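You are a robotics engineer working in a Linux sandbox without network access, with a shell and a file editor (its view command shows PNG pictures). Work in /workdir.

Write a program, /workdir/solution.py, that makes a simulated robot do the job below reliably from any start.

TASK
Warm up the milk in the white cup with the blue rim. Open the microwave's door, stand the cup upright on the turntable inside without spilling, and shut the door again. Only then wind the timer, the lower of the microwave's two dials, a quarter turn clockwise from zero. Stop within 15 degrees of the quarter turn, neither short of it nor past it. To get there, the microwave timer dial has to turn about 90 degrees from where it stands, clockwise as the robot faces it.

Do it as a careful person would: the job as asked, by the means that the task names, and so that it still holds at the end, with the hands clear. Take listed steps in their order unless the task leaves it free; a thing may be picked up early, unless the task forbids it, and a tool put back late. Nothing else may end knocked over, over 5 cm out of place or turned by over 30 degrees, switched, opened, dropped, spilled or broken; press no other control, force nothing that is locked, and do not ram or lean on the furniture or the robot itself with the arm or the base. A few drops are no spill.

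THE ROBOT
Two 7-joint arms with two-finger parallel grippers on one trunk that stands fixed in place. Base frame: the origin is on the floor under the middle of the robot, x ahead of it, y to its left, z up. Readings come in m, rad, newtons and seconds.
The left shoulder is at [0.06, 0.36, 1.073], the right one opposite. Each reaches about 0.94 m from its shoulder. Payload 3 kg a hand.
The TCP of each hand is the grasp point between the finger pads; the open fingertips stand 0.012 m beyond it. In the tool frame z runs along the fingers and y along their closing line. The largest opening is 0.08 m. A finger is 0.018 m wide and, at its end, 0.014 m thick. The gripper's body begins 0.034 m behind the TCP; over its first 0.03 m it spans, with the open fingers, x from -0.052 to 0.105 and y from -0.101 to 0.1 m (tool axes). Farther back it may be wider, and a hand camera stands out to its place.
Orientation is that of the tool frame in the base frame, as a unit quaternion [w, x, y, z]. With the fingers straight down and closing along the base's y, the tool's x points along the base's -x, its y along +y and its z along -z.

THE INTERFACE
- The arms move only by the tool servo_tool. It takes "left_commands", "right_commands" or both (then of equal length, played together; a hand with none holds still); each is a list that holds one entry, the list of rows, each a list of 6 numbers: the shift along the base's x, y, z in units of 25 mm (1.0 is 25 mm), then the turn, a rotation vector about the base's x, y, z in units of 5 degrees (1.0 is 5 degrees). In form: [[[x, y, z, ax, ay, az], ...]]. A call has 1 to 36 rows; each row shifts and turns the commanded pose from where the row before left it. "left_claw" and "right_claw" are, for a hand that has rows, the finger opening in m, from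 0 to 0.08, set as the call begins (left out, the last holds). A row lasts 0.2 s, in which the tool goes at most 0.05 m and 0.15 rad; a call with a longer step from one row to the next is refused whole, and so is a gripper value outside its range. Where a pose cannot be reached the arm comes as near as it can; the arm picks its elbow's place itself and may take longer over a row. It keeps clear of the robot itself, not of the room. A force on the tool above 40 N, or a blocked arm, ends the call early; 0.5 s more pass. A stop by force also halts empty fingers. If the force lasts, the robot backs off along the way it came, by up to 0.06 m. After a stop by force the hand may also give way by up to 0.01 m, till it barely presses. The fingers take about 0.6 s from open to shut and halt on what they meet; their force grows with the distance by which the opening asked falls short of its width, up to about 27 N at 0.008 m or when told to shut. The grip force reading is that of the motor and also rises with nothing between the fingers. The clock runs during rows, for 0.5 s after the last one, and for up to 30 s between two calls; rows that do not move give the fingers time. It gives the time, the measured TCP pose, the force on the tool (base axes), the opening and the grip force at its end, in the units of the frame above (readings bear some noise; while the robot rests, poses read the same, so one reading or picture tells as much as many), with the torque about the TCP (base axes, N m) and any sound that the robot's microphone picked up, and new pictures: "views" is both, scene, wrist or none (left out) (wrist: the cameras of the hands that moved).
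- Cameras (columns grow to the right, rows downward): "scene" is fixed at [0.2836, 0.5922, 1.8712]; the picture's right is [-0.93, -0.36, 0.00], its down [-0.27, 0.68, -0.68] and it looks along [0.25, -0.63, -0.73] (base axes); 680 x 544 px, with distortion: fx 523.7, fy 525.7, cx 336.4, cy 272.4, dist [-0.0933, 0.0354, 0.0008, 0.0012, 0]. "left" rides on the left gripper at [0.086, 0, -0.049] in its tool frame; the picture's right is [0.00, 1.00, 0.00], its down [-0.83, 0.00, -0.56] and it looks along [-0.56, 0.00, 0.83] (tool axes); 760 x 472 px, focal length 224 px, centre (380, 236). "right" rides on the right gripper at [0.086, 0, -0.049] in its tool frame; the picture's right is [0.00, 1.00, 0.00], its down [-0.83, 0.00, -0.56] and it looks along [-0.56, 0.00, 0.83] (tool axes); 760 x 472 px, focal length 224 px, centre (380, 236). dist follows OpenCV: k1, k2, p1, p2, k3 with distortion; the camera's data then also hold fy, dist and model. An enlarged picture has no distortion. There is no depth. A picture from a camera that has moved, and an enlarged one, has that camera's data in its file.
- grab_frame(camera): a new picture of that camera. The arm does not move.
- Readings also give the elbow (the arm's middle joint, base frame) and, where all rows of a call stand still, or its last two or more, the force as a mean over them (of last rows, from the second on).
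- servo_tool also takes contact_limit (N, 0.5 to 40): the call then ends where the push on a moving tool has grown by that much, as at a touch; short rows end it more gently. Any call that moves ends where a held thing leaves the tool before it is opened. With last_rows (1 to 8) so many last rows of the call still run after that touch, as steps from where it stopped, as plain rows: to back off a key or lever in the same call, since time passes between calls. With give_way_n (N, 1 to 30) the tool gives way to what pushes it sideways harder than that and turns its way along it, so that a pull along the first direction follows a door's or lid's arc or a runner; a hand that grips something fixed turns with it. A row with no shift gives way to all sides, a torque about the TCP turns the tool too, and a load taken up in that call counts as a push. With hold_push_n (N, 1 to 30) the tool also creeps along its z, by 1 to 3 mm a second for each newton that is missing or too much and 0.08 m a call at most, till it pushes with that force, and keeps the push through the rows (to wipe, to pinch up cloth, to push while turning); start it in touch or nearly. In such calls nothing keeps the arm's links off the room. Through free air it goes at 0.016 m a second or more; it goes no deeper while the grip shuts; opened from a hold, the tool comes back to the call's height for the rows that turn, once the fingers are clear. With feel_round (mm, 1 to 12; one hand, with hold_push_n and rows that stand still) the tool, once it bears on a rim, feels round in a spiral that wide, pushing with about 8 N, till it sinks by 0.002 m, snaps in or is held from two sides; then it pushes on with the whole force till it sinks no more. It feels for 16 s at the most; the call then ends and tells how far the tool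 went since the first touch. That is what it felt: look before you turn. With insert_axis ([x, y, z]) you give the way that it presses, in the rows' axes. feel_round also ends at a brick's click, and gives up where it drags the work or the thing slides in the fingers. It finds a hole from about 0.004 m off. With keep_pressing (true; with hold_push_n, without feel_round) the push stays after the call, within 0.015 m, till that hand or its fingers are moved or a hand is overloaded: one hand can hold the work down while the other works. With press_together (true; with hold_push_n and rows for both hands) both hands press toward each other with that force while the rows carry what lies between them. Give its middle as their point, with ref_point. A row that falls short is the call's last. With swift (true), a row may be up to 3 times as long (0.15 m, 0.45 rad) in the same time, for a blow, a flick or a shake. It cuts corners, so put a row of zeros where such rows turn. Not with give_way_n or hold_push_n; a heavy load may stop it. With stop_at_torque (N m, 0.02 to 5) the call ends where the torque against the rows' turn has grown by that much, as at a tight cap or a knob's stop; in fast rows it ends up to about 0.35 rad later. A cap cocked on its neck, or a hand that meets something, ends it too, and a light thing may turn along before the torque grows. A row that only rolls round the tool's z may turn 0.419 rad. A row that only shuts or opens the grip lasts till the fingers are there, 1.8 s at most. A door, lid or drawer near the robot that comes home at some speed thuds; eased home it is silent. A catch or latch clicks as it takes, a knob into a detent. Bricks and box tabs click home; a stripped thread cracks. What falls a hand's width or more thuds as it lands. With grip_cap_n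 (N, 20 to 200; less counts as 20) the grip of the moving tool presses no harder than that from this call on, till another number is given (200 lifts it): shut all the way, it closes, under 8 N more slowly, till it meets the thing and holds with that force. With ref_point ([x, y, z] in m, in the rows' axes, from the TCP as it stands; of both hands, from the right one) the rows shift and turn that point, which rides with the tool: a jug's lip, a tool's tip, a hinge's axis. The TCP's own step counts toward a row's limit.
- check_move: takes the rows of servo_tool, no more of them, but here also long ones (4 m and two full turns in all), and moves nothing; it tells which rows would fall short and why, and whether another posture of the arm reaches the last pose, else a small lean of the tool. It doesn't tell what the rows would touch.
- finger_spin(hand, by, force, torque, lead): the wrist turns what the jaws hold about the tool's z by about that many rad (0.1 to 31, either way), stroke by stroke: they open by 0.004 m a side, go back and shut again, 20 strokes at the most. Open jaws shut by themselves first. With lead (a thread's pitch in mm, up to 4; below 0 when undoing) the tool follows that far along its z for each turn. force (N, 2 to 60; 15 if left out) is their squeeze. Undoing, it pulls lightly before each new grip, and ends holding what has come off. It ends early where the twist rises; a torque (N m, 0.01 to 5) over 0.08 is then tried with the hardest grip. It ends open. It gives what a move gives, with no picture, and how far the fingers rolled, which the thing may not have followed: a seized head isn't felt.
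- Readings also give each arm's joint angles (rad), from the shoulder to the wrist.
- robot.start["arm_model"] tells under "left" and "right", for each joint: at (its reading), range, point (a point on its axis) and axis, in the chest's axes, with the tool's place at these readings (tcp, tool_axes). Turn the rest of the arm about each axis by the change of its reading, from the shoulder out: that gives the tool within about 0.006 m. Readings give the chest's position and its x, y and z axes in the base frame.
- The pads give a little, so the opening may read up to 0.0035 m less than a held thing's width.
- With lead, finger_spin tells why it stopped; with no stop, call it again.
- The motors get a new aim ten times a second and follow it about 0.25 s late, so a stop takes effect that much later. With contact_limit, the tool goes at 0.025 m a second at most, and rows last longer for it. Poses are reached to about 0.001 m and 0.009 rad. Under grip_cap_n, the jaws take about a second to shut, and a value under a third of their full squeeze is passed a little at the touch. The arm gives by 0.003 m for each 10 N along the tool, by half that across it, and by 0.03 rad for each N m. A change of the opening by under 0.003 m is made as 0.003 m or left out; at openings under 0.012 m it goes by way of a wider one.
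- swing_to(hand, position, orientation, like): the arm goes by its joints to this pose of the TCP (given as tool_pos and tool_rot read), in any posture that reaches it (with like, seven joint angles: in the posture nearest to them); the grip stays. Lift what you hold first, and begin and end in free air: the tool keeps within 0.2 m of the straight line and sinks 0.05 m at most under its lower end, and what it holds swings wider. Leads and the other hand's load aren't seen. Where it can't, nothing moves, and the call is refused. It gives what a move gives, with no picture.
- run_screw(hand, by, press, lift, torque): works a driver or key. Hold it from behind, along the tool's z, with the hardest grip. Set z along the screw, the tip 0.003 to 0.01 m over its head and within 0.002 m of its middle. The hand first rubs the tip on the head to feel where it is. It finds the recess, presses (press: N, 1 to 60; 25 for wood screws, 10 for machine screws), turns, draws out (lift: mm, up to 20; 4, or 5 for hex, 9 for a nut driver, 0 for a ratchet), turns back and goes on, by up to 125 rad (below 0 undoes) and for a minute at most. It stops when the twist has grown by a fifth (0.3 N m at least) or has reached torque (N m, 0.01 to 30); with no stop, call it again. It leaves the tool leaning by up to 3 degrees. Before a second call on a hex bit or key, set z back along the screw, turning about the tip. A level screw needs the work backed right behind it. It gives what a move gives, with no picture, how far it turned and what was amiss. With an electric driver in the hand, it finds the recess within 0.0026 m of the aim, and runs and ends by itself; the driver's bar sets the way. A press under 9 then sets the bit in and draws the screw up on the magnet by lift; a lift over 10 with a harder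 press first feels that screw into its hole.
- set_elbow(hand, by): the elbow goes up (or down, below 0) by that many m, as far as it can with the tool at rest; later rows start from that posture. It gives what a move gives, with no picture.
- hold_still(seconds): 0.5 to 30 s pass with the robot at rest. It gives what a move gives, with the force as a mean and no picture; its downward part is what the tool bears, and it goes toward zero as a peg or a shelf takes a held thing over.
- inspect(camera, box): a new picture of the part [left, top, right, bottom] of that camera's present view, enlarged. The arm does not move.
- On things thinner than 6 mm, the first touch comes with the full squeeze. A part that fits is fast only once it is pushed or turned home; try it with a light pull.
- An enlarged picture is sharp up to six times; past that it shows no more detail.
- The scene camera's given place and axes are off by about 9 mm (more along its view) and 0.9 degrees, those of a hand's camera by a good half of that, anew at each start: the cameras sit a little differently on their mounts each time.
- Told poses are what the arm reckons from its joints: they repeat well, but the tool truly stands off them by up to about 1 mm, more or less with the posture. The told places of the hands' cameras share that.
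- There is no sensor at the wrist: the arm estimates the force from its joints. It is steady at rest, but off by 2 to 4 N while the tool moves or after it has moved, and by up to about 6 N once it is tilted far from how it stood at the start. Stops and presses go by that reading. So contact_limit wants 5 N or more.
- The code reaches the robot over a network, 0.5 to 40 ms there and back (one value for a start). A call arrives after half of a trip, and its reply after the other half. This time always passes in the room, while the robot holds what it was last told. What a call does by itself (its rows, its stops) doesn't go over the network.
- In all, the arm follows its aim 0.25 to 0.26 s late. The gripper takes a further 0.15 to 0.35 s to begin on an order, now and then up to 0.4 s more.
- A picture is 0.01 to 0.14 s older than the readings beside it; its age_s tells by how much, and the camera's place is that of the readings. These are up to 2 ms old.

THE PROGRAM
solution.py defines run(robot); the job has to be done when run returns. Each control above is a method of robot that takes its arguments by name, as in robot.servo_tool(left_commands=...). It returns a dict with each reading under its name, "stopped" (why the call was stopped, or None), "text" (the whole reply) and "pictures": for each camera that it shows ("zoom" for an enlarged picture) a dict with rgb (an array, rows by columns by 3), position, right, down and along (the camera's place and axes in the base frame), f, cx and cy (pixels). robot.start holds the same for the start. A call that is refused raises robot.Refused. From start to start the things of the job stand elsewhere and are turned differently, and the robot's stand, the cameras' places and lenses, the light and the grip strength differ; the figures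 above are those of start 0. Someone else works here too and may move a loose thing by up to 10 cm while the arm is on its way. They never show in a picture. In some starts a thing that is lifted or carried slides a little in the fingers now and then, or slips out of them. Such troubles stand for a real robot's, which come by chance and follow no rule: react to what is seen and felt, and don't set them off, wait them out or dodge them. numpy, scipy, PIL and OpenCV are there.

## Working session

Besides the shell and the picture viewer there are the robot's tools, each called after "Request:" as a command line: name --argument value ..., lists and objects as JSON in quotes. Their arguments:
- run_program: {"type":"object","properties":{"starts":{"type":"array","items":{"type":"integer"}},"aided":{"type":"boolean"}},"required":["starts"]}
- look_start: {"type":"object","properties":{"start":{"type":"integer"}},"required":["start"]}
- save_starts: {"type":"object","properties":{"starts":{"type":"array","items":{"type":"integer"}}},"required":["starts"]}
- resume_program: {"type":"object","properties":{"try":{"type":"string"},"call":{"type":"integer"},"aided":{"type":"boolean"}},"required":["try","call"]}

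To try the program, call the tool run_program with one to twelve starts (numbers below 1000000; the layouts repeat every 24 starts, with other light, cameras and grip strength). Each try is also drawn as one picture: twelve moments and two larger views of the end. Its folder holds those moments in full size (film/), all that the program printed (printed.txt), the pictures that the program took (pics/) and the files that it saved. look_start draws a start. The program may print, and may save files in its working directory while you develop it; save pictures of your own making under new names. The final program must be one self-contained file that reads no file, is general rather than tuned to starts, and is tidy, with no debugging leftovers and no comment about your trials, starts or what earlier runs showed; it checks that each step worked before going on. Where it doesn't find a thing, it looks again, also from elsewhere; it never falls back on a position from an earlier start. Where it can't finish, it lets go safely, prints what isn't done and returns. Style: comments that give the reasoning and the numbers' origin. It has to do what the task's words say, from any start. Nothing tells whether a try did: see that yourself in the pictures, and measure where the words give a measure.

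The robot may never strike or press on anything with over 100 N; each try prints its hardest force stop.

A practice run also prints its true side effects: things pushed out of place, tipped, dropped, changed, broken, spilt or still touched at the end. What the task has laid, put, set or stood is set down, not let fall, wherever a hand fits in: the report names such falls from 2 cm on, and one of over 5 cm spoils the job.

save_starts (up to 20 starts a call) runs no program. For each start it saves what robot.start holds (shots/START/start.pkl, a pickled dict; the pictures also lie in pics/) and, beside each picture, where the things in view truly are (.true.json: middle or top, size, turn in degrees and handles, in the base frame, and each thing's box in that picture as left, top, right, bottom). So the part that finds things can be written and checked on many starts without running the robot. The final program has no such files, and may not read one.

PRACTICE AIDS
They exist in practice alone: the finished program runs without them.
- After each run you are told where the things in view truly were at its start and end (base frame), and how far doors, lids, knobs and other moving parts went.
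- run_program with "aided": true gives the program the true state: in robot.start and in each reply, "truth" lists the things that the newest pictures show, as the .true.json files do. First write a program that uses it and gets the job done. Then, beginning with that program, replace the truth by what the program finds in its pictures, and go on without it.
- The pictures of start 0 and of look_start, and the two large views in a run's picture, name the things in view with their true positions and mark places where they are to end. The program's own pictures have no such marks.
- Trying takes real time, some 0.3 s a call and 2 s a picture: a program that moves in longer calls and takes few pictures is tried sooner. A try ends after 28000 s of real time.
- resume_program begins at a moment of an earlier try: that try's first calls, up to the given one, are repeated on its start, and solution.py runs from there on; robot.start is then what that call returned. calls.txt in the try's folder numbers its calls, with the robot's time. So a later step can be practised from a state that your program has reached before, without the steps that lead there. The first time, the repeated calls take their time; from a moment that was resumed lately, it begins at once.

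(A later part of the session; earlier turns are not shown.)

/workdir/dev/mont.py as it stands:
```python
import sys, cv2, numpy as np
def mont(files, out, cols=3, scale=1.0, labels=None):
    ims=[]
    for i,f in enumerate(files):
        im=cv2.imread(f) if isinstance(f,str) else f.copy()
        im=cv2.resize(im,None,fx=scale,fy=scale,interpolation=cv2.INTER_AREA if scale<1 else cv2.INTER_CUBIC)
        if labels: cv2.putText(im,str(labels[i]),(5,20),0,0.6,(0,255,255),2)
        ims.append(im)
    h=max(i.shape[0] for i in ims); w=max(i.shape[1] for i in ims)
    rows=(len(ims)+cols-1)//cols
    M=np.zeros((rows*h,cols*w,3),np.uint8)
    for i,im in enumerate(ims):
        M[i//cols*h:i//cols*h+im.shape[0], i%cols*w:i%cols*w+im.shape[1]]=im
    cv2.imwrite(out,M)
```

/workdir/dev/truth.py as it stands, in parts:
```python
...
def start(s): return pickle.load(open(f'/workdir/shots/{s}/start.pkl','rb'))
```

View /workdir/dev/m1.png

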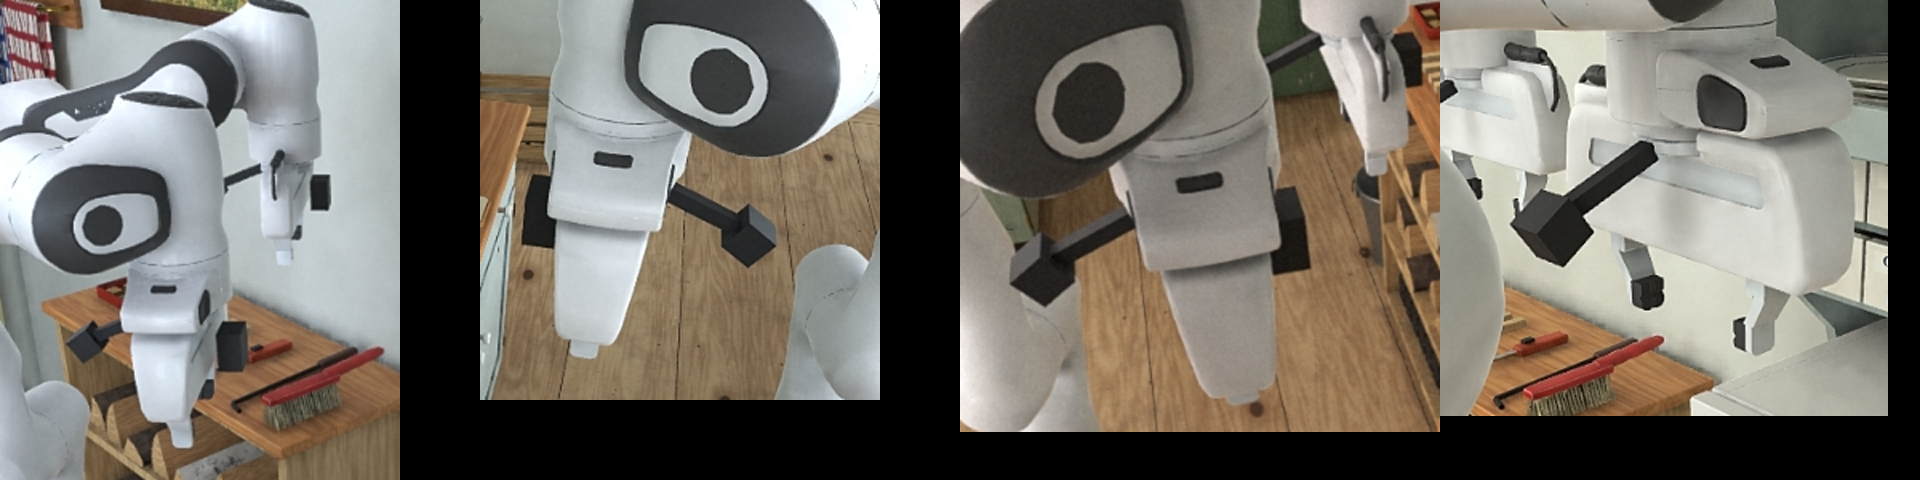

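```bash
cd /workdir; cat > dev/lib.py <<'E'
import numpy as np, cv2, pickle
from scipy.spatial.transform import Rotation as Rot
np.set_printoptions(precision=4,suppress=True,linewidth=160)
rad=np.radians; deg=np.degrees
def quat2R(q): return Rot.from_quat([q[1],q[2],q[3],q[0]]).as_matrix()
def R2quat(R):
    q=Rot.from_matrix(R).as_quat(); return [float(q[3]),float(q[0]),float(q[1]),float(q[2])]
def rv(v): return Rot.from_rotvec(v).as_matrix()
def logR(R): return Rot.from_matrix(R).as_rotvec()
def Rz(a): c,s=np.cos(a),np.sin(a); return np.array([[c,-s,0],[s,c,0],[0,0,1.]])
def Ry(a): c,s=np.cos(a),np.sin(a); return np.array([[c,0,s],[0,1.,0],[-s,0,c]])
def Rx(a): c,s=np.cos(a),np.sin(a); return np.array([[1.,0,0],[0,c,-s],[0,s,c]])
LIM=np.array([[-2.86234, 2.86234], [-1.72788, 1.72788], [-2.86234, 2.86234], [0.10472, 3.03687], [-2.86234, 2.86234], [-0.57596, 3.12414], [-3.64774, 2.07694]])
SH={'left':np.array([0.06,0.36,1.073]),'right':np.array([0.06,-0.36,1.073])}
OFF=np.array([[0,0,0],[0,0,0],[0,0,.316],[.0825,0,0],[-.0825,0,.384],[0,0,0],[-.088,0,0]])
def fk(h,q):
    s=-1 if h=='left' else 1
    R=np.eye(3); p=SH[h].copy(); P=[];A=[];Rs=[]
    for i in range(7):
        p=p+R@OFF[i]
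        if i%2==0: A.append(s*R[:,2]); R=R@Rz(s*q[i])
        else: A.append(R[:,1]); R=R@Ry(q[i])
        P.append(p); Rs.append(R)
    return p+R[:,2]*.207,R,np.array(P),np.array(A),Rs
def ik(h,p,R,q0,it=100):
    q=np.array(q0,float)
    for k in range(it):
        t,Rt,P,A,_=fk(h,q)
        e=np.r_[p-t,0.3*logR(R@Rt.T)]
        if np.linalg.norm(e)<1e-4: return q
        J=np.r_[np.cross(A,t-P).T,0.3*A.T]
        dq=J.T@np.linalg.solve(J@J.T+1e-3*np.eye(6),e)
        dq*=min(1,0.3/np.abs(dq).max())
        q=np.clip(q+dq,LIM[:,0]+.03,LIM[:,1]-.03)
    return None
def tool(yaw,pitch,roll=0.):
    "fingers along yaw, pitched down by pitch; roll 0 = camera on top (deg)"
    R0=np.array([[0,0,1.],[0,-1,0],[1,0,0]])
    return Rz(rad(yaw))@Ry(rad(pitch))@R0@Rz(rad(roll))
def sols(h,p,R,n=40,seed=0):
    rng=np.random.default_rng(seed); out=[]
    for i in range(n):
        q=ik(h,np.array(p),R,rng.uniform(LIM[:,0],LIM[:,1])*np.array([.5,.5,.5,1,1,1,1]))
        if q is not None: out.append(q)
    return out
class Bot:
    def __init__(s,robot): s.r=robot; s.last=robot.start; s.n=0
    def pose(s,h): return np.array(s.last[h+'_tool_pos']),quat2R(s.last[h+'_tool_rot'])
    def q(s,h): return np.array(s.last[h+'_joint angles'])
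    def show(s,h,tag=''):
        l=s.last; print(tag,'t',l['time_s'],h,l[h+'_tool_pos'],'q',l[h+'_joint angles'],'F',l[h+'_ft_force'],'T',l[h+'_wrist_torque'],'gap',l[h+'_finger_gap'],l[h+'_grip_force'],'stop',l['stopped'],l.get('sound'))
    def swing(s,h,p,R,like=None):
        kw={} if like is None else dict(like=[float(x) for x in like])
        s.last=s.r.swing_to(hand=h,position=[float(x) for x in p],orientation=R2quat(R),**kw); s.show(h,'swing'); return s.last
    def path(s,h,poses,claw=None,**kw):
        p0,R0=s.pose(h); rows=[]
        for p,R in poses:
            rows.append([float(x) for x in np.r_[(p-p0)/.025,deg(logR(R@R0.T))/5]]); p0,R0=p,R
        for i in range(0,len(rows),36):
            a={h+'_commands':[rows[i:i+36]]}
            if claw is not None: a[h+'_claw']=claw
            s.last=s.r.servo_tool(**a,**kw); s.show(h,'servo')
            if s.last['stopped']: break
        return s.last
    def move(s,h,p=None,R=None,claw=None,step=.03,astep=.1,n=1,**kw):
        p0,R0=s.pose(h); p=p0 if p is None else np.array(p,float); R=R0 if R is None else R
        w=logR(R@R0.T); n=max(n,int(np.ceil(max(np.linalg.norm(p-p0)/step,np.linalg.norm(w)/astep))))
        return s.path(h,[(p0+(p-p0)*k/n,rv(w*k/n)@R0) for k in range(1,n+1)],claw,**kw)
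    def grip(s,h,w,**kw): return s.move(h,claw=w,n=5,**kw)
    def snap(s,cam,name,box=None):
        r=s.r.grab_frame(camera=cam) if box is None else s.r.inspect(camera=cam,box=box)
        pic=r['pictures'][cam if box is None else 'zoom']
        pickle.dump(dict(pic=pic,truth=r.get('truth'),last={k:v for k,v in s.last.items() if k!='pictures'}),open(name+'.pkl','wb'))
        cv2.imwrite(name+'.png',pic['rgb'][:,:,::-1]); return r
def project(pic,P):
    d=np.asarray(P,float)-pic['position']; z=d@pic['along']
    x=d@pic['right']/z; y=d@pic['down']/z
    if pic.get('dist') is not None:
        k1,k2,p1,p2,k3=pic['dist']; r2=x*x+y*y; k=1+k1*r2+k2*r2**2+k3*r2**3
        x,y=x*k+2*p1*x*y+p2*(r2+2*x*x),y*k+p1*(r2+2*y*y)+2*p2*x*y
    return np.stack([pic['cx']+pic['f']*x,pic['cy']+pic.get('fy',pic['f'])*y],-1)
def ray(pic,u,v):
    return pic['along']+pic['right']*(u-pic['cx'])/pic['f']+pic['down']*(v-pic['cy'])/pic.get('fy',pic['f'])
def hit(pic,u,v,axis,val):
    d=ray(pic,u,v); return pic['position']+d*(val-pic['position'][axis])/d[axis]
E
python3 -c "
import sys; sys.path.insert(0,'dev')
from lib import *; from truth import *
d=start(0)
for h in SH: print(fk(h,d[h+'_joint angles'])[:2],d[h+'_tool_pos'])
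for q in sols('right',[.52,-.1,1.1],tool(0,0),20): print(q, fk('right',q)[2][3])
print()
for q in sols('right',[.52,-.1,1.2],tool(0,20),20): print(q, fk('right',q)[2][3])
"
```

```text
(array([0.3851, 0.1432, 1.4289]), array([[-1.    , -0.0008, -0.0002],
       [-0.0008,  1.    , -0.    ],
       [ 0.0002, -0.    , -1.    ]])) [0.385, 0.1433, 1.4292]
(array([ 0.4257, -0.2335,  1.4075]), array([[-1.    , -0.0005, -0.0001],
       [-0.0005,  1.    , -0.0004],
       [ 0.0001, -0.0004, -1.    ]])) [0.4253, -0.2331, 1.4077]
[-1.0311  1.2478  1.7359  2.7327 -2.8323  1.6925 -1.3377] [ 0.2816 -0.5716  1.1862]
[ 0.1302 -0.2639  0.5592  2.6009 -2.2546  0.9224 -0.4608] [ 0.0395 -0.3185  1.3963]
[ 0.3431 -0.2397  0.3521  2.6076 -2.2649  0.9638 -0.4951] [ 0.0506 -0.3331  1.3983]
[ 0.6676 -0.2274  0.0347  2.6164 -2.2806  1.017  -0.539 ] [ 0.0654 -0.3521  1.3995]
[ 1.4875 -0.3262 -0.7667  2.6421 -2.3416  1.1792 -0.676 ] [ 0.1133 -0.4096  1.3914]
[ 0.7551 -0.228  -0.0508  2.6185 -2.2845  1.031  -0.5507] [ 0.0693 -0.357   1.3994]
[ 1.2601 -0.2713 -0.5452  2.6329 -2.3169  1.1211 -0.6259] [ 0.0956 -0.389   1.3963]
[-0.0104 -0.2901  0.6947  2.5954 -2.2474  0.8889 -0.4332] [ 0.0309 -0.3069  1.3939]
[-0.8825 -1.6135  1.5665  2.3524  2.8266  0.0984  1.9146] [-0.0769 -0.0638  1.0599]
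[-0.8826 -1.6108  1.5654  2.3516  2.8323  0.0975  1.9059] [-0.0768 -0.0637  1.0608]

[ 1.8863 -0.9456 -0.9622  2.5053 -2.0029  1.3138 -1.4513] [ 0.1953 -0.5563  1.2962]
[-0.7907  1.6979  2.102   2.5861 -2.5003  1.9373 -1.8601] [ 0.3348 -0.5366  1.0744]
[ 0.1737 -0.4471  0.3303  2.4507 -1.5935  0.386  -1.2322] [-0.0099 -0.3451  1.3917]
[ 0.4279 -0.4228  0.1197  2.4527 -1.6415  0.4832 -1.2391] [ 0.0059 -0.3738  1.3948]
[-0.5661 -0.7951  0.9211  2.5724 -0.7417 -0.0846 -1.7767] [-0.0657 -0.2023  1.3299]
[ 0.3969 -0.4245  0.1457  2.4523 -1.6357  0.4718 -1.2384] [ 0.0039 -0.3705  1.3946]
[ 1.2992 -0.5305 -0.5948  2.4691 -1.7913  0.8373 -1.3029] [ 0.0775 -0.4696  1.3801]
[-0.7516 -1.1714  1.308   2.4533  1.4902  0.2155 -3.5334] [-0.0922 -0.1087  1.2156]
[ 0.9069 -0.4411 -0.2808  2.4596 -1.7188  0.6601 -1.2649] [ 0.0391 -0.4239  1.3926]
[ 1.3217 -0.5386 -0.612   2.4699 -1.7966  0.8495 -1.3055] [ 0.0803 -0.4726  1.3789]
[-0.9417 -1.0616  0.9961  2.2742 -1.7802 -0.4637 -0.5757] [-0.0335 -0.1138  1.2662]
[-0.6027 -0.4874  1.3633  2.2644  1.8349 -0.4305  2.0469] [-0.0038 -0.2181  1.3602]
[-0.7323 -0.681   1.3232  2.1236  2.5404 -0.2933  1.383 ] [-0.0228 -0.178   1.3312]
[-0.5751 -0.8294  1.0986  2.6255  0.1599 -0.1074 -2.5177] [-0.0743 -0.1854  1.3141]
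[-0.6027 -0.4875  1.3633  2.2644  1.835  -0.4304  2.0469] [-0.0038 -0.2181  1.3602]
[-0.7613 -0.7194  1.2751  2.0871  2.8323 -0.2833  1.0788] [-0.0232 -0.1717  1.3265]
```

```bash
cd /workdir; cat > dev/e1.py <<'E'
def run(robot):
    b=Bot(robot)
    print(robot.start.get('truth'))
    r=b.swing('right',[.5,-.12,1.2],tool(0,0),[0.34,-0.3,0.35,2.4,-2.2,0.96,-0.5]); print(r['text'])
    b.snap('right','a0')
    b.move('right',[.52,-.1,1.0],tool(0,0))
    b.snap('right','a1')
    b.snap('right','a1z',[330,80,530,280])
    b.snap('right','a1z2',[170,40,470,300])
    b.snap('scene','s1')
    b.snap('scene','s1z',[280,200,560,420])
    b.move('right',[.55,-.05,1.15],tool(0,-10))
    b.snap('right','a2')
    r=b.snap('right','a2z',[330,60,430,160]); print(r['text']); print({k:v for k,v in r['pictures']['zoom'].items() if k!='rgb'},r['pictures']['zoom']['rgb'].shape)
    b.move('right',[.56,-.05,1.15],tool(0,-30))
    b.snap('right','a3')
E
cat dev/lib.py dev/e1.py > solution.py
```

```text
(no output)
```

Request:
run_program --starts '[0]' --aided true

```text
start 0: the program ran to its end; ended at 9 s after 13 calls; force stops 0; side effects: none; picture: runs/003_start0/film.png
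truly, at the start (base frame, m): microwave door middle [0.706, 0.046, 1.001], turned to 0.0 degrees (shut 0.0, open 100.0); coffee cup middle [0.762, -0.054, 1.16], turned -172.0 degrees; microwave timer dial middle [0.678, -0.184, 0.957], turned to 0.0 degrees (shut 0.0, open 300.0); microwave power dial middle [0.678, -0.184, 1.054], turned to 180.0 degrees (shut 0.0, open 180.0)
truly, at the end (base frame, m): microwave door middle [0.706, 0.046, 1.001], turned to 0.0 degrees (shut 0.0, open 100.0); coffee cup middle [0.762, -0.054, 1.16], turned -172.0 degrees; microwave timer dial middle [0.678, -0.184, 0.957], turned to 0.0 degrees (shut 0.0, open 300.0); microwave power dial middle [0.678, -0.184, 1.054], turned to 180.0 degrees (shut 0.0, open 180.0); nutmeg drawer middle [0.933, -0.053, 1.245], slid to 0.0 (shut 0.0, open 0.117); spice tin lid middle [0.938, -0.053, 1.255], turned -90.0 degrees; caraway drawer middle [0.933, 0.069, 1.245], slid to 0.0 (shut 0.0, open 0.117); microwave turntable middle [0.872, 0.037, 0.908], turned to 0.0 degrees (shut 0.0, open 90.0); cloves drawer middle [0.933, -0.175, 1.245], slid to 0.0 (shut 0.0, open 0.117); paprika drawer middle [0.933, -0.053, 1.34], slid to 0.0 (shut 0.0, open 0.117); ginger drawer middle [0.933, 0.069, 1.34], slid to 0.0 (shut 0.0, open 0.117); allspice drawer middle [0.933, -0.175, 1.34], slid to 0.0 (shut 0.0, open 0.117)
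truly, parts that move: microwave door turns from 0 (shut) to 100 (open) degrees: 0 at the start, 0 to 0 on the way, 0 at the end; microwave timer dial turns from 0 (shut) to 300 (open) degrees: 0 at the start, 0 to 0 on the way, 0 at the end; microwave power dial turns from 0 (shut) to 180 (open) degrees: 180 at the start, 180 to 180 on the way, 180 at the end; cloves drawer slides from 0 (shut) to 117 (open) mm: 0 at the start, 0 to 0 on the way, 0 at the end; nutmeg drawer slides from 0 (shut) to 117 (open) mm: 0 at the start, 0 to 0 on the way, 0 at the end; dresser left drawer slides from 0 (shut) to 328 (open) mm: 0 at the start, 0 to 0 on the way, 0 at the end; microwave turntable turns from 0 (shut) to 90 (open) degrees: 0 at the start, 0 to 0 on the way, 0 at the end; caraway drawer slides from 0 (shut) to 117 (open) mm: 0 at the start, 0 to 0 on the way, 0 at the end
[{'name': 'microwave door', 'centre': [0.706, 0.046, 1.001], 'handles': [[0.654, -0.099, 1.001]], 'moves': 'turns', 'axis': [0.0, 0.0, -1.0], 'pivot': [0.692, 0.218, 0.995], 'now': 0.0, 'shut_open': [0.0, 100.0]}, {'name': 'coffee cup', 'centre': [0.762, -0.054, 1.16], 'size': [0.097, 0.065, 0.06], 'yaw': -172.0, 'tilt': 0, 'foot_top_z': [1.13, 1.19]}, {'name': 'microwave timer dial', 'centre': [0.678, -0.184, 0.957], 'handles': [[0.678, -0.184, 0.957]], 'moves': 'turns', 'axis': [1.0, 0.0, 0.0], 'pivot': [0.692, -0.184, 0.957], 'now': 0.0, 'shut_open': [0.0, 300.0]}, {'name': 'microwave power dial', 'centre': [0.678, -0.184, 1.054], 'handles': [[0.678, -0.184, 1.054]], 'moves': 'turns', 'axis': [1.0, 0.0, 0.0], 'pivot': [0.692, -0.184, 1.054], 'now': 180.0, 'shut_open': [0.0, 180.0]}]
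swing t 3.7 right [0.4996, -0.1206, 1.2002] q [0.417, -0.51, 0.202, 2.599, -2.159, 0.73, -0.724] F [3.2, 2.7, 0.3] T [0.19, -0.01, -0.51] gap 0.08 0.0 stop None None
time_s: 3.7
left_tool_pos: [0.385, 0.1432, 1.4292]
left_tool_rot: [0.0, -0.001, 1.0, 0.0]
left_ft_force: [0.9, -1.0, 0.5]
left_wrist_torque: [0.12, 0.18, -0.01]
left_finger_gap: 0.08
left_grip_force: 0.0
left_joint angles: [0.372, -0.293, 0.154, 1.424, 0.049, 2.007, 0.541]
left_elbow: [0.0428, 0.353, 1.3989]
right_tool_pos: [0.4996, -0.1206, 1.2002]
right_tool_rot: [-0.001, 0.707, 0.001, 0.707]
right_ft_force: [3.2, 2.7, 0.3]
right_wrist_torque: [0.19, -0.01, -0.51]
right_finger_gap: 0.08
right_grip_force: 0.0
right_joint angles: [0.417, -0.51, 0.202, 2.599, -2.159, 0.73, -0.724]
right_elbow: [-0.023, -0.3791, 1.3881]
chest position: [0.0, -0.0001, 1.0729]
chest axes: [[1.0, 0.0, 0.0], [0.0, 1.0, 0.0], [0.0, 0.0, 1.0]]
servo t 5.6 right [0.5199, -0.0996, 0.9997] q [0.431, 0.035, 0.309, 2.632, -2.347, 1.23, -0.34] F [2.8, 3.4, -0.6] T [0.26, -0.21, -0.48] gap 0.08 0.0 stop None None
servo t 7.5 right [0.5499, -0.0499, 1.1506] q [0.436, -0.119, 0.323, 2.45, -2.288, 1.143, -0.555] F [4.5, 0.0, -0.1] T [0.2, -0.3, -0.25] gap 0.08 0.0 stop None None
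4.72 times; it has an f, cx and cy of its own
{'position': array([ 0.487 , -0.0494,  1.2268]), 'right': array([-0.0044, -1.    ,  0.001 ]), 'down': array([-0.4132,  0.0009, -0.9106]), 'along': array([ 0.9106, -0.0044, -0.4132]), 'f': 1055.3, 'cx': 380.0, 'cy': 830.7, 'age_s': 0.095} (472, 760, 3)
servo t 9.0 right [0.5596, -0.0497, 1.1498] q [0.436, 0.077, 0.34, 2.463, -2.505, 1.648, -0.424] F [3.4, 1.5, -0.6] T [0.3, -0.5, -0.49] gap 0.08 0.2 stop None None
```

```bash
cd /workdir; ls -R runs/003_start0 | head -70; cat runs/003_start0/calls.txt; cd runs/003_start0; python3 -c "
import sys; sys.path.insert(0,'/workdir/dev')
from mont import mont
mont(['a0.png','a1.png','a1z.png','a1z2.png','a2.png','a2z.png'],'/workdir/dev/m1.png',2,1.0)
"
```

```text
runs/003_start0:
a0.pkl
a0.png
a1.pkl
a1.png
a1z.pkl
a1z.png
a1z2.pkl
a1z2.png
a2.pkl
a2.png
a2z.pkl
a2z.png
a3.pkl
a3.png
calls.txt
film
film.png
pics
printed.txt
s1.pkl
s1.png
s1z.pkl
s1z.png
solution.py

runs/003_start0/film:
00_0s.png
01_0s.png
02_6s.png
03_6s.png
04_6s.png
05_6s.png
06_6s.png
07_6s.png
08_6s.png
09_6s.png
10_9s.png
11_9s.png

runs/003_start0/pics:
000_left.json
000_left.png
000_right.json
000_right.png
000_scene.json
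000_scene.png
002_right.json
002_right.png
005_right.json
005_right.png
006_zoom.json
006_zoom.png
007_zoom.json
007_zoom.png
008_scene.json
008_scene.png
009_zoom.json
009_zoom.png
011_right.json
011_right.png
012_zoom.json
012_zoom.png
014_right.json
014_right.png
1 3.7 s swing_to
2 3.7 s grab_frame
3 5.6 s servo_tool
4 5.7 s grab_frame
5 5.7 s inspect
6 5.7 s inspect
7 5.7 s grab_frame
8 5.8 s inspect
9 7.5 s servo_tool
10 7.5 s grab_frame
11 7.5 s inspect
12 9.0 s servo_tool
13 9.0 s grab_frame
```

View /workdir/dev/m1.png

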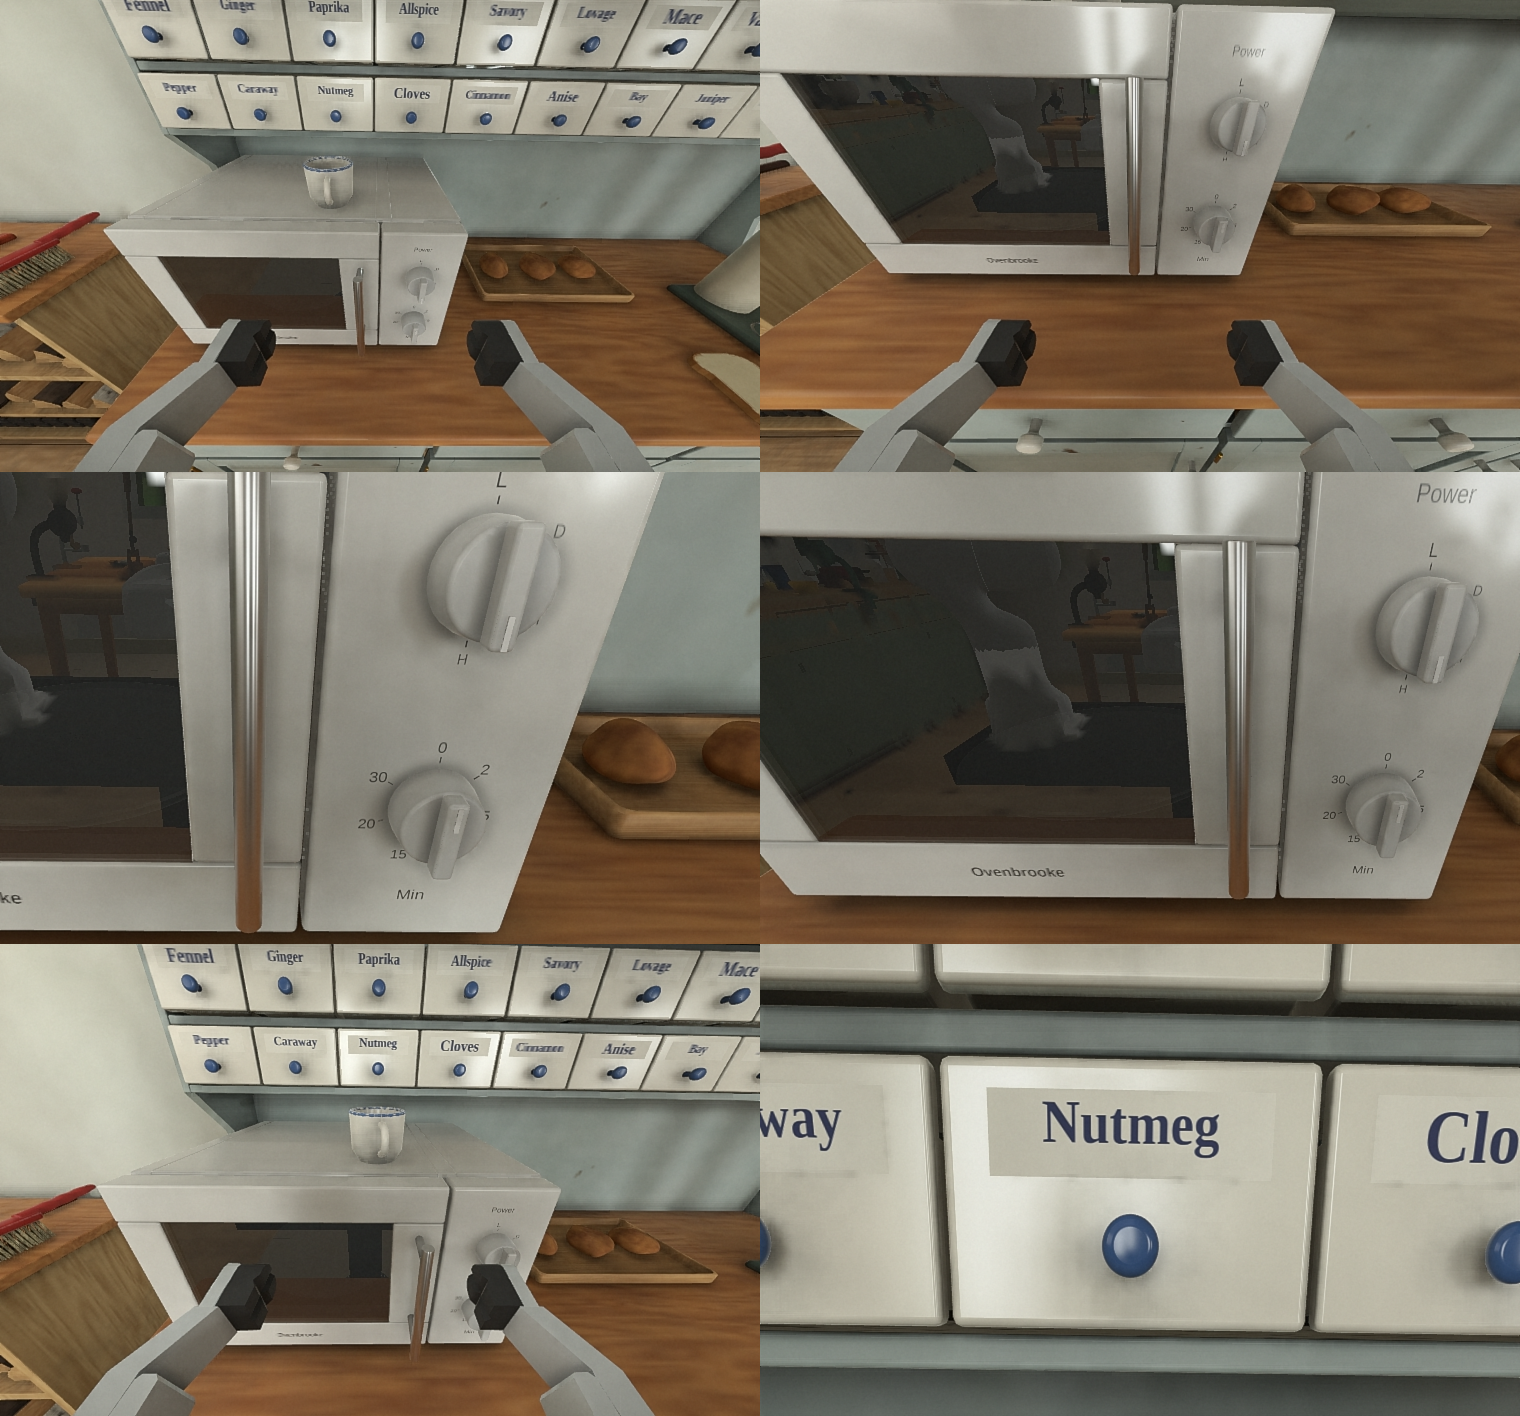

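```bash
cd /workdir; python3 -c "
import sys; sys.path.insert(0,'dev')
from lib import *; from truth import *
d=start(0)
piv=np.array([.692,.218,1.02])
def pose(a,rel,pitch): return piv+Rz(-rad(a))@np.array([-.038,-.317,0]), tool(-a+rel,pitch)
for pitch in (20,40):
  for q in sols('left',*pose(0,-15,pitch),12):
    qs=[q]
    for a in np.arange(5,96,5):
        qq=ik('left',*pose(a,-15+a*.5,pitch),qs[-1])
        if qq is None: break
        qs.append(qq)
    print(pitch,len(qs),q.round(2),qs[-1].round(2))
# min norm check
q=np.array([0.417, -0.51, 0.202, 2.599, -2.159, 0.73, -0.724])
for k in range(1,21): q=ik('right',np.array([.5,-.12,1.2])+k/20*np.array([.02,.02,-.2]),tool(0,0),q)
print(q)
for k in range(1,21): q=ik('right',np.array([.52,-.1,1.])+k/20*np.array([.03,.05,.15]),tool(0,-k/2),q)
print(q)
for k in range(1,21): q=ik('right',np.array([.55,-.05,1.15])+k/20*np.array([.01,0,0]),tool(0,-10-k),q)
print(q)
"
```

```text
20 20 [-0.42  1.68  1.63  1.95 -2.83  1.31 -1.78] [-1.96  0.9   1.41  2.73 -2.4  -0.49 -2.36]
20 8 [ 0.01  0.59  0.79  1.83 -2.27  0.72 -1.01] [-0.25 -0.05  1.    2.4  -2.79  0.47 -0.22]
20 13 [ 1.65  1.12 -1.15  1.52  2.59 -0.06  1.64] [ 2.78  1.1  -1.84  2.93  2.66  0.86  1.32]
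20 8 [ 0.28  0.49  0.46  1.8  -2.22  0.61 -0.89] [ 0.19 -0.03  0.56  2.4  -2.78  0.48 -0.25]
20 9 [-1.68 -0.74  2.15  1.65 -2.19  0.1  -0.27] [-1.39  0.2   2.12  2.51 -2.79  0.53 -0.43]
20 8 [ 0.76  0.46 -0.1   1.77 -2.16  0.45 -0.74] [ 0.78 -0.03 -0.03  2.41 -2.77  0.48 -0.27]
20 8 [ 0.79  0.46 -0.14  1.76 -2.16  0.44 -0.73] [ 0.81 -0.03 -0.06  2.41 -2.77  0.48 -0.27]
20 1 [-1.3  -1.69  1.6   1.75  2.14  0.38 -3.62] [-1.3  -1.69  1.6   1.75  2.14  0.38 -3.62]
20 13 [ 1.62  1.08 -1.14  1.48  2.83 -0.08  1.35] [ 2.81  1.   -1.9   2.92  2.66  0.81  1.23]
20 8 [ 1.04  0.5  -0.42  1.74 -2.14  0.35 -0.64] [ 1.11 -0.03 -0.36  2.41 -2.76  0.49 -0.29]
40 15 [-0.35  1.7   1.76  1.85 -2.45  1.45 -1.97] [-1.67  1.7   1.65  2.99 -1.94  0.93 -2.58]
40 9 [ 0.04  0.57  0.72  1.75 -1.61  0.55 -1.56] [-0.16 -0.04  0.79  2.3  -2.47  0.   -0.64]
40 20 [ 0.24  0.51  0.46  1.75 -1.51  0.44 -1.56] [ 1.11 -0.72 -1.31  2.61 -2.83 -0.5  -1.56]
40 9 [-0.16  0.72  1.01  1.76 -1.76  0.71 -1.58] [-0.68 -0.08  1.33  2.26 -2.64 -0.03 -0.41]
40 20 [ 0.88  0.47 -0.3   1.79 -1.14  0.19 -1.68] [ 1.11 -0.72 -1.31  2.61 -2.83 -0.5  -1.56]
40 20 [ 1.11  0.52 -0.56  1.82 -0.9   0.1  -1.82] [ 1.11 -0.72 -1.31  2.61 -2.83 -0.5  -1.56]
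40 12 [ 1.45  0.67 -0.86  1.9   0.2   0.01 -2.68] [ 2.83  0.31 -2.38  2.87 -0.79 -0.54 -2.47]
40 15 [ 1.02  0.81 -0.36  1.1   2.75 -0.55  0.88] [ 2.83  1.09 -2.12  2.99  1.94  0.92  1.58]
40 20 [ 0.85  0.47 -0.26  1.78 -1.16  0.2  -1.66] [ 1.11 -0.72 -1.31  2.61 -2.83 -0.5  -1.56]
[ 0.4408  0.0338  0.2986  2.6323 -2.3456  1.2309 -0.3416]
[ 0.451  -0.117   0.309   2.4524 -2.2961  1.1491 -0.5482]
[ 0.4524  0.0714  0.323   2.4618 -2.5037  1.6355 -0.4291]
```

```bash
cd /workdir; python3 -c "
import sys; sys.path.insert(0,'dev')
from lib import *; from truth import *
d=start(0)
piv=np.array([.692,.218,1.02])
def pose(a,rel,pitch): return piv+Rz(-rad(a))@np.array([-.038,-.317,0]), tool(-a+rel,pitch,180)
for pitch in (45,60):
    q=ik('left',*pose(0,0,pitch),d['left_joint angles'])
    qs=[q]
    for a in np.arange(5,96,5):
        qq=ik('left',*pose(a,0,pitch),qs[-1])
        if qq is None: break
        qs.append(qq)
    print(pitch,len(qs)); print(np.array(qs[::3]).round(2))
"
cat > dev/e2.py <<'E'
def run(robot):
    b=Bot(robot); h='left'
    piv=np.array([.692,.218,1.02])
    def pose(a,rel=0,pitch=60): return piv+Rz(-rad(a))@np.array([-.038,-.317,0]), tool(-a+rel,pitch,180)
    p,R=pose(0)
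    b.move(h,p+[-.15,0.1,.15],R)
    b.snap(h,'b0')
    b.move(h,p+[-.06,0,.03],R,claw=.04)
    b.snap(h,'b1')
    b.move(h,p,R,step=.01)
    b.grip(h,0)
    b.snap(h,'b2'); b.snap(h,'b2z',[280,260,480,420])
    for a0,a1,st in ((0,2,.5),(2,6,1),(6,30,3),(30,60,4),(60,92,4)):
        r=b.path(h,[pose(a) for a in np.arange(a0+st,a1+.01,st)]); print(r['text'].split('time_s')[0], r['text'].split('chest axes')[1][50:])
    b.grip(h,.05)
    p,R=pose(92)
    b.move(h,p+[0,.05,.05]); b.move(h,p+[0,.1,.25])
    r=b.snap('scene','s2'); print(r.get('truth'))
    b.swing('right',[.5,-.12,1.2],tool(0,0),[0.34,-0.3,0.35,2.4,-2.2,0.96,-0.5])
    b.move('right',[.55,-.02,1.0],tool(0,-10))
    r=b.snap('right','c0'); print(r.get('truth'))
    b.move('right',[.62,0.03,.94],tool(0,-15))
    b.snap('right','c1')
    b.move('right',[.55,-.12,.96],tool(20,-15))
    b.snap('right','c2')
    b.move('right',[.55,-.12,1.1],tool(20,0))
    b.snap('right','c3')
E
cat dev/lib.py dev/e2.py > solution.py
```

```text
45 8
[[ 0.48  0.49  0.26  1.7  -1.18  0.63  1.55]
 [ 0.43  0.27  0.27  2.03 -1.31  0.36  1.56]
 [ 0.37  0.08  0.24  2.28 -1.55  0.08  1.6 ]]
60 20
[[ 0.49  0.51  0.26  1.61 -0.71  0.73  1.16]
 [ 0.39  0.28  0.34  1.99 -0.69  0.49  0.99]
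 [ 0.27  0.05  0.44  2.34 -0.44  0.26  0.58]
 [ 0.48 -0.19  0.29  2.63  0.33  0.18 -0.31]
 [ 0.71 -0.43 -0.01  2.82  0.59  0.31 -0.88]
 [ 0.65 -0.66 -0.23  2.93  0.48  0.56 -1.24]
 [ 0.53 -0.73 -0.46  2.89  0.29  0.85 -1.59]]
```

Request:
run_program --starts '[0]' --aided true

```text
start 0: the program ran to its end; ended at 34 s after 26 calls; force stops 2, the hardest at 43 N; side effects: none; picture: runs/004_start0/film.png
truly, at the start (base frame, m): microwave door middle [0.706, 0.046, 1.001], turned to 0.0 degrees (shut 0.0, open 100.0); coffee cup middle [0.762, -0.054, 1.16], turned -172.0 degrees; microwave timer dial middle [0.678, -0.184, 0.957], turned to 0.0 degrees (shut 0.0, open 300.0); microwave power dial middle [0.678, -0.184, 1.054], turned to 180.0 degrees (shut 0.0, open 180.0)
truly, at the end (base frame, m): microwave door middle [0.706, 0.046, 1.001], turned to 0.0 degrees (shut 0.0, open 100.0); coffee cup middle [0.762, -0.054, 1.16], turned -172.0 degrees; microwave plate top [0.872, 0.037, 0.912], turned -90.0 degrees; microwave timer dial middle [0.678, -0.184, 0.957], turned to 0.0 degrees (shut 0.0, open 300.0); microwave power dial middle [0.678, -0.184, 1.054], turned to 180.0 degrees (shut 0.0, open 180.0); microwave turntable middle [0.872, 0.037, 0.908], turned to 0.0 degrees (shut 0.0, open 90.0); dresser left drawer middle [0.746, 0.02, 0.708], slid to 0.0 (shut 0.0, open 0.328); cloves drawer middle [0.933, -0.175, 1.245], slid to 0.0 (shut 0.0, open 0.117); nutmeg drawer middle [0.933, -0.053, 1.245], slid to 0.0 (shut 0.0, open 0.117); spice tin lid middle [0.938, -0.053, 1.255], turned -90.0 degrees
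truly, parts that move: microwave door turns from 0 (shut) to 100 (open) degrees: 0 at the start, 0 to 0 on the way, 0 at the end; microwave timer dial turns from 0 (shut) to 300 (open) degrees: 0 at the start, 0 to 0 on the way, 0 at the end; microwave power dial turns from 0 (shut) to 180 (open) degrees: 180 at the start, 180 to 180 on the way, 180 at the end; nutmeg drawer slides from 0 (shut) to 117 (open) mm: 0 at the start, 0 to 0 on the way, 0 at the end; caraway drawer slides from 0 (shut) to 117 (open) mm: 0 at the start, 0 to 0 on the way, 0 at the end; microwave turntable turns from 0 (shut) to 90 (open) degrees: 0 at the start, 0 to 0 on the way, 0 at the end; dresser left drawer slides from 0 (shut) to 328 (open) mm: 0 at the start, 0 to 0 on the way, 0 at the end; cloves drawer slides from 0 (shut) to 117 (open) mm: 0 at the start, 0 to 0 on the way, 0 at the end
 dial', 'centre': [0.678, -0.184, 0.957], 'handles': [[0.678, -0.184, 0.957]], 'moves': 'turns', 'axis': [1.0, 0.0, 0.0], 'pivot': [0.692, -0.184, 0.957], 'now': 0.0, 'shut_open': [0.0, 300.0]}, {'name': 'microwave power dial', 'centre': [0.678, -0.184, 1.054], 'handles': [[0.678, -0.184, 1.054]], 'moves': 'turns', 'axis': [1.0, 0.0, 0.0], 'pivot': [0.692, -0.184, 1.054], 'now': 180.0, 'shut_open': [0.0, 180.0]}]
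swing t 26.2 right [0.5, -0.1198, 1.2002] q [0.435, -0.504, 0.19, 2.599, -2.162, 0.74, -0.724] F [4.7, 2.0, -1.7] T [0.23, -0.26, -0.35] gap 0.08 0.2 stop None None
servo t 28.3 right [0.5492, -0.0202, 1.0004] q [0.508, 0.302, 0.349, 2.405, -2.339, 1.51, -0.4] F [3.5, 3.4, -0.7] T [0.24, -0.29, -0.49] gap 0.08 0.1 stop None None
[{'name': 'microwave door', 'centre': [0.706, 0.046, 1.001], 'handles': [[0.654, -0.099, 1.001]], 'moves': 'turns', 'axis': [0.0, 0.0, -1.0], 'pivot': [0.692, 0.218, 0.995], 'now': 0.0, 'shut_open': [0.0, 100.0]}, {'name': 'coffee cup', 'centre': [0.762, -0.054, 1.16], 'size': [0.097, 0.065, 0.06], 'yaw': -172.0, 'tilt': 0, 'foot_top_z': [1.13, 1.19]}, {'name': 'microwave plate', 'top': [0.872, 0.037, 0.912], 'size': [0.197, 0.197], 'yaw': -90.0}, {'name': 'microwave timer dial', 'centre': [0.678, -0.184, 0.957], 'handles': [[0.678, -0.184, 0.957]], 'moves': 'turns', 'axis': [1.0, 0.0, 0.0], 'pivot': [0.692, -0.184, 0.957], 'now': 0.0, 'shut_open': [0.0, 300.0]}, {'name': 'microwave power dial', 'centre': [0.678, -0.184, 1.054], 'handles': [[0.678, -0.184, 1.054]], 'moves': 'turns', 'axis': [1.0, 0.0, 0.0], 'pivot': [0.692, -0.184, 1.054], 'now': 180.0, 'shut_open': [0.0, 180.0]}, {'name': 'microwave turntable', 'centre': [0.872, 0.037, 0.908], 'moves': 'turns', 'axis': [0.0, 0.0, 1.0], 'pivot': [0.872, 0.037, 0.9], 'now': 0.0, 'shut_open': [0.0, 90.0]}, {'name': 'dresser left drawer', 'centre': [0.746, 0.02, 0.708], 'handles': [[0.558, 0.02, 0.736]], 'moves': 'slides', 'axis': [-1.0, 0.0, 0.0], 'now': 0.0, 'shut_open': [0.0, 0.328]}]
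servo t 29.6 right [0.6207, 0.03, 0.9395] q [0.55, 0.66, 0.276, 2.068, -2.473, 1.609, -0.408] F [2.1, 3.0, 0.0] T [0.26, -0.25, -0.45] gap 0.08 0.1 stop None None
servo t 31.7 right [0.5494, -0.1192, 0.96] q [1.108, 0.342, -0.531, 2.649, -2.857, 1.599, 0.108] F [3.5, 2.2, -2.6] T [0.3, -0.46, -0.29] gap 0.08 0.1 stop None None
servo t 33.5 right [0.5496, -0.1206, 1.0546] q [2.213, 1.004, -1.592, 2.599, -2.85, 0.848, 0.815] F [4.0, 3.2, -2.1] T [0.37, -0.42, -0.39] gap 0.08 0.1 stop None None
```

```bash
cd /workdir/runs/004_start0; cut -c1-400 printed.txt | head -30;  python3 -c "
import sys; sys.path.insert(0,'/workdir/dev')
from mont import mont
mont(['b0.png','b1.png','b2.png','b2z.png'],'/workdir/dev/m1.png',2,1.0)
"
```

```text
servo t 2.7 left [0.5032, 0.0016, 1.1698] q [0.318, -0.19, 0.412, 2.147, -0.375, 0.808, 0.955] F [3.1, -0.9, -0.6] T [0.18, 0.29, 0.21] gap 0.08 0.0 stop None None
servo t 4.7 left [0.5943, -0.0995, 1.05] q [0.393, 0.365, 0.415, 1.777, -0.75, 0.766, 1.239] F [0.5, -1.1, -1.4] T [0.0, 0.08, 0.1] gap 0.04 0.0 stop None None
servo t 6.5 left [0.6381, -0.0989, 1.0276] q [0.394, 0.483, 0.379, 1.662, -0.777, 0.75, 1.206] F [0.6, -0.3, -0.4] T [-0.05, 0.04, 0.19] gap 0.04 0.1 stop stopped in row 7 (left hand): the force on the tool passed its limit at 40 N (the readings are from after the stop); the commanded pose is now the measured one None
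servo t 8.6 left [0.6381, -0.0988, 1.0277] q [0.396, 0.483, 0.379, 1.66, -0.777, 0.752, 1.206] F [0.3, -0.1, -0.2] T [-0.01, 0.03, 0.25] gap 0.0109 27.3 stop None None
servo t 9.9 left [0.6381, -0.0988, 1.0276] q [0.398, 0.485, 0.377, 1.66, -0.775, 0.752, 1.206] F [-3.0, 1.0, 1.1] T [-0.17, -0.11, 0.26] gap 0.0109 27.3 stop stopped in row 3 (left hand): the force on the tool passed its limit at 43 N (the readings are from after the stop); the commanded pose is now the measured one None
 02, 0.0001, 1.0]]
stops so far: 2, the hardest at 43 N
stopped in row 3 (left hand): the force on the tool passed its limit at 43 N (the readings are from after the stop); the commanded pose is now the measured one
servo t 10.9 left [0.6235, -0.093, 1.0188] q [0.363, 0.442, 0.393, 1.759, -0.782, 0.66, 1.147] F [1.2, -0.8, 0.4] T [0.01, 0.08, 0.13] gap 0.0 21.5 stop stopped in row 4 (left hand): the held thing left the tool; the commanded pose is now the measured one None
  [-0.0001, 0.0001, 1.0]]
stops so far: 2, the hardest at 43 N
stopped in row 4 (left hand): the held thing left the tool; the commanded pose is now the measured one
servo t 13.1 left [0.5008, -0.0375, 1.0195] q [0.157, 0.054, 0.552, 2.339, -0.48, 0.265, 0.609] F [1.3, 0.0, -0.8] T [-0.03, 0.19, 0.05] gap 0.0 20.9 stop None None
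 0]]
stops so far: 2, the hardest at 43 N
servo t 15.1 left [0.4034, 0.0828, 1.0203] q [0.614, -0.401, 0.108, 2.787, 0.668, 0.309, -0.89] F [0.3, -0.1, 0.0] T [-0.07, 0.21, 0.08] gap 0.0 21.2 stop None None
 0.0, 1.0]]
stops so far: 2, the hardest at 43 N
servo t 17.4 left [0.3762, 0.2667, 1.0203] q [0.433, -0.693, -0.389, 2.871, 0.356, 0.908, -1.705] F [-1.1, -0.3, 0.0] T [-0.15, 0.04, 0.16] gap 0.0 21.2 stop None None
 001, 1.0]]
stops so far: 2, the hardest at 43 N
servo t 19.5 left [0.3763, 0.2668, 1.0202] q [0.433, -0.691, -0.387, 2.869, 0.354, 0.908, -1.703] F [0.0, -0.5, 0.2] T [-0.1, 0.06, 0.05] gap 0.0499 0.1 stop None None
servo t 20.6 left [0.3758, 0.3169, 1.07] q [0.33, -0.778, -0.433, 2.77, 0.25, 1.124, -1.705] F [-0.6, -0.7, 0.7] T [0.11, 0.09, 0.12] gap 0.0499 0.1 stop None None
servo t 22.5 left [0.3769, 0.3669, 1.2706] q [0.342, -0.778, -0.438, 2.243, 0.22, 1.632, -1.574] F [-0.8, -0.8, 0.2] T [-0.03, 0.12, 0.02] gap 0.0499 0.1 stop None None
[{'name': 'microwave door', 'centre': [0.706, 0.046, 1.001], 'handles': [[0.654, -0.099, 1.001]], 'moves': 'turns', 'axis': [0.0, 0.0, -1.0], 'pivot': [0.692, 0.218, 0.995], 'now': 0.0, 'shut_open': [0.0, 100.0]}, {'name': 'coffee cup', 'centre': [0.762, -0.054, 1.16], 'size': [0.097, 0.065, 0.06], 'yaw': -172.0, 'tilt': 0, 'foot_top_z': [1.13, 1.19]}, {'name': 'microwave plate', 'top': [0.872, 0.
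swing t 26.2 right [0.5, -0.1198, 1.2002] q [0.435, -0.504, 0.19, 2.599, -2.162, 0.74, -0.724] F [4.7, 2.0, -1.7] T [0.23, -0.26, -0.35] gap 0.08 0.2 stop None None
servo t 28.3 right [0.5492, -0.0202, 1.0004] q [0.508, 0.302, 0.349, 2.405, -2.339, 1.51, -0.4] F [3.5, 3.4, -0.7] T [0.24, -0.29, -0.49] gap 0.08 0.1 stop None None
[{'name': 'microwave door', 'centre': [0.706, 0.046, 1.001], 'handles': [[0.654, -0.099, 1.001]], 'moves': 'turns', 'axis': [0.0, 0.0, -1.0], 'pivot': [0.692, 0.218, 0.995], 'now': 0.0, 'shut_open': [0.0, 100.0]}, {'name': 'coffee cup', 'centre': [0.762, -0.054, 1.16], 'size': [0.097, 0.065, 0.06], 'yaw': -172.0, 'tilt': 0, 'foot_top_z': [1.13, 1.19]}, {'name': 'microwave plate', 'top': [0.872, 0.
servo t 29.6 right [0.6207, 0.03, 0.9395] q [0.55, 0.66, 0.276, 2.068, -2.473, 1.609, -0.408] F [2.1, 3.0, 0.0] T [0.26, -0.25, -0.45] gap 0.08 0.1 stop None None
servo t 31.7 right [0.5494, -0.1192, 0.96] q [1.108, 0.342, -0.531, 2.649, -2.857, 1.599, 0.108] F [3.5, 2.2, -2.6] T [0.3, -0.46, -0.29] gap 0.08 0.1 stop None None
```

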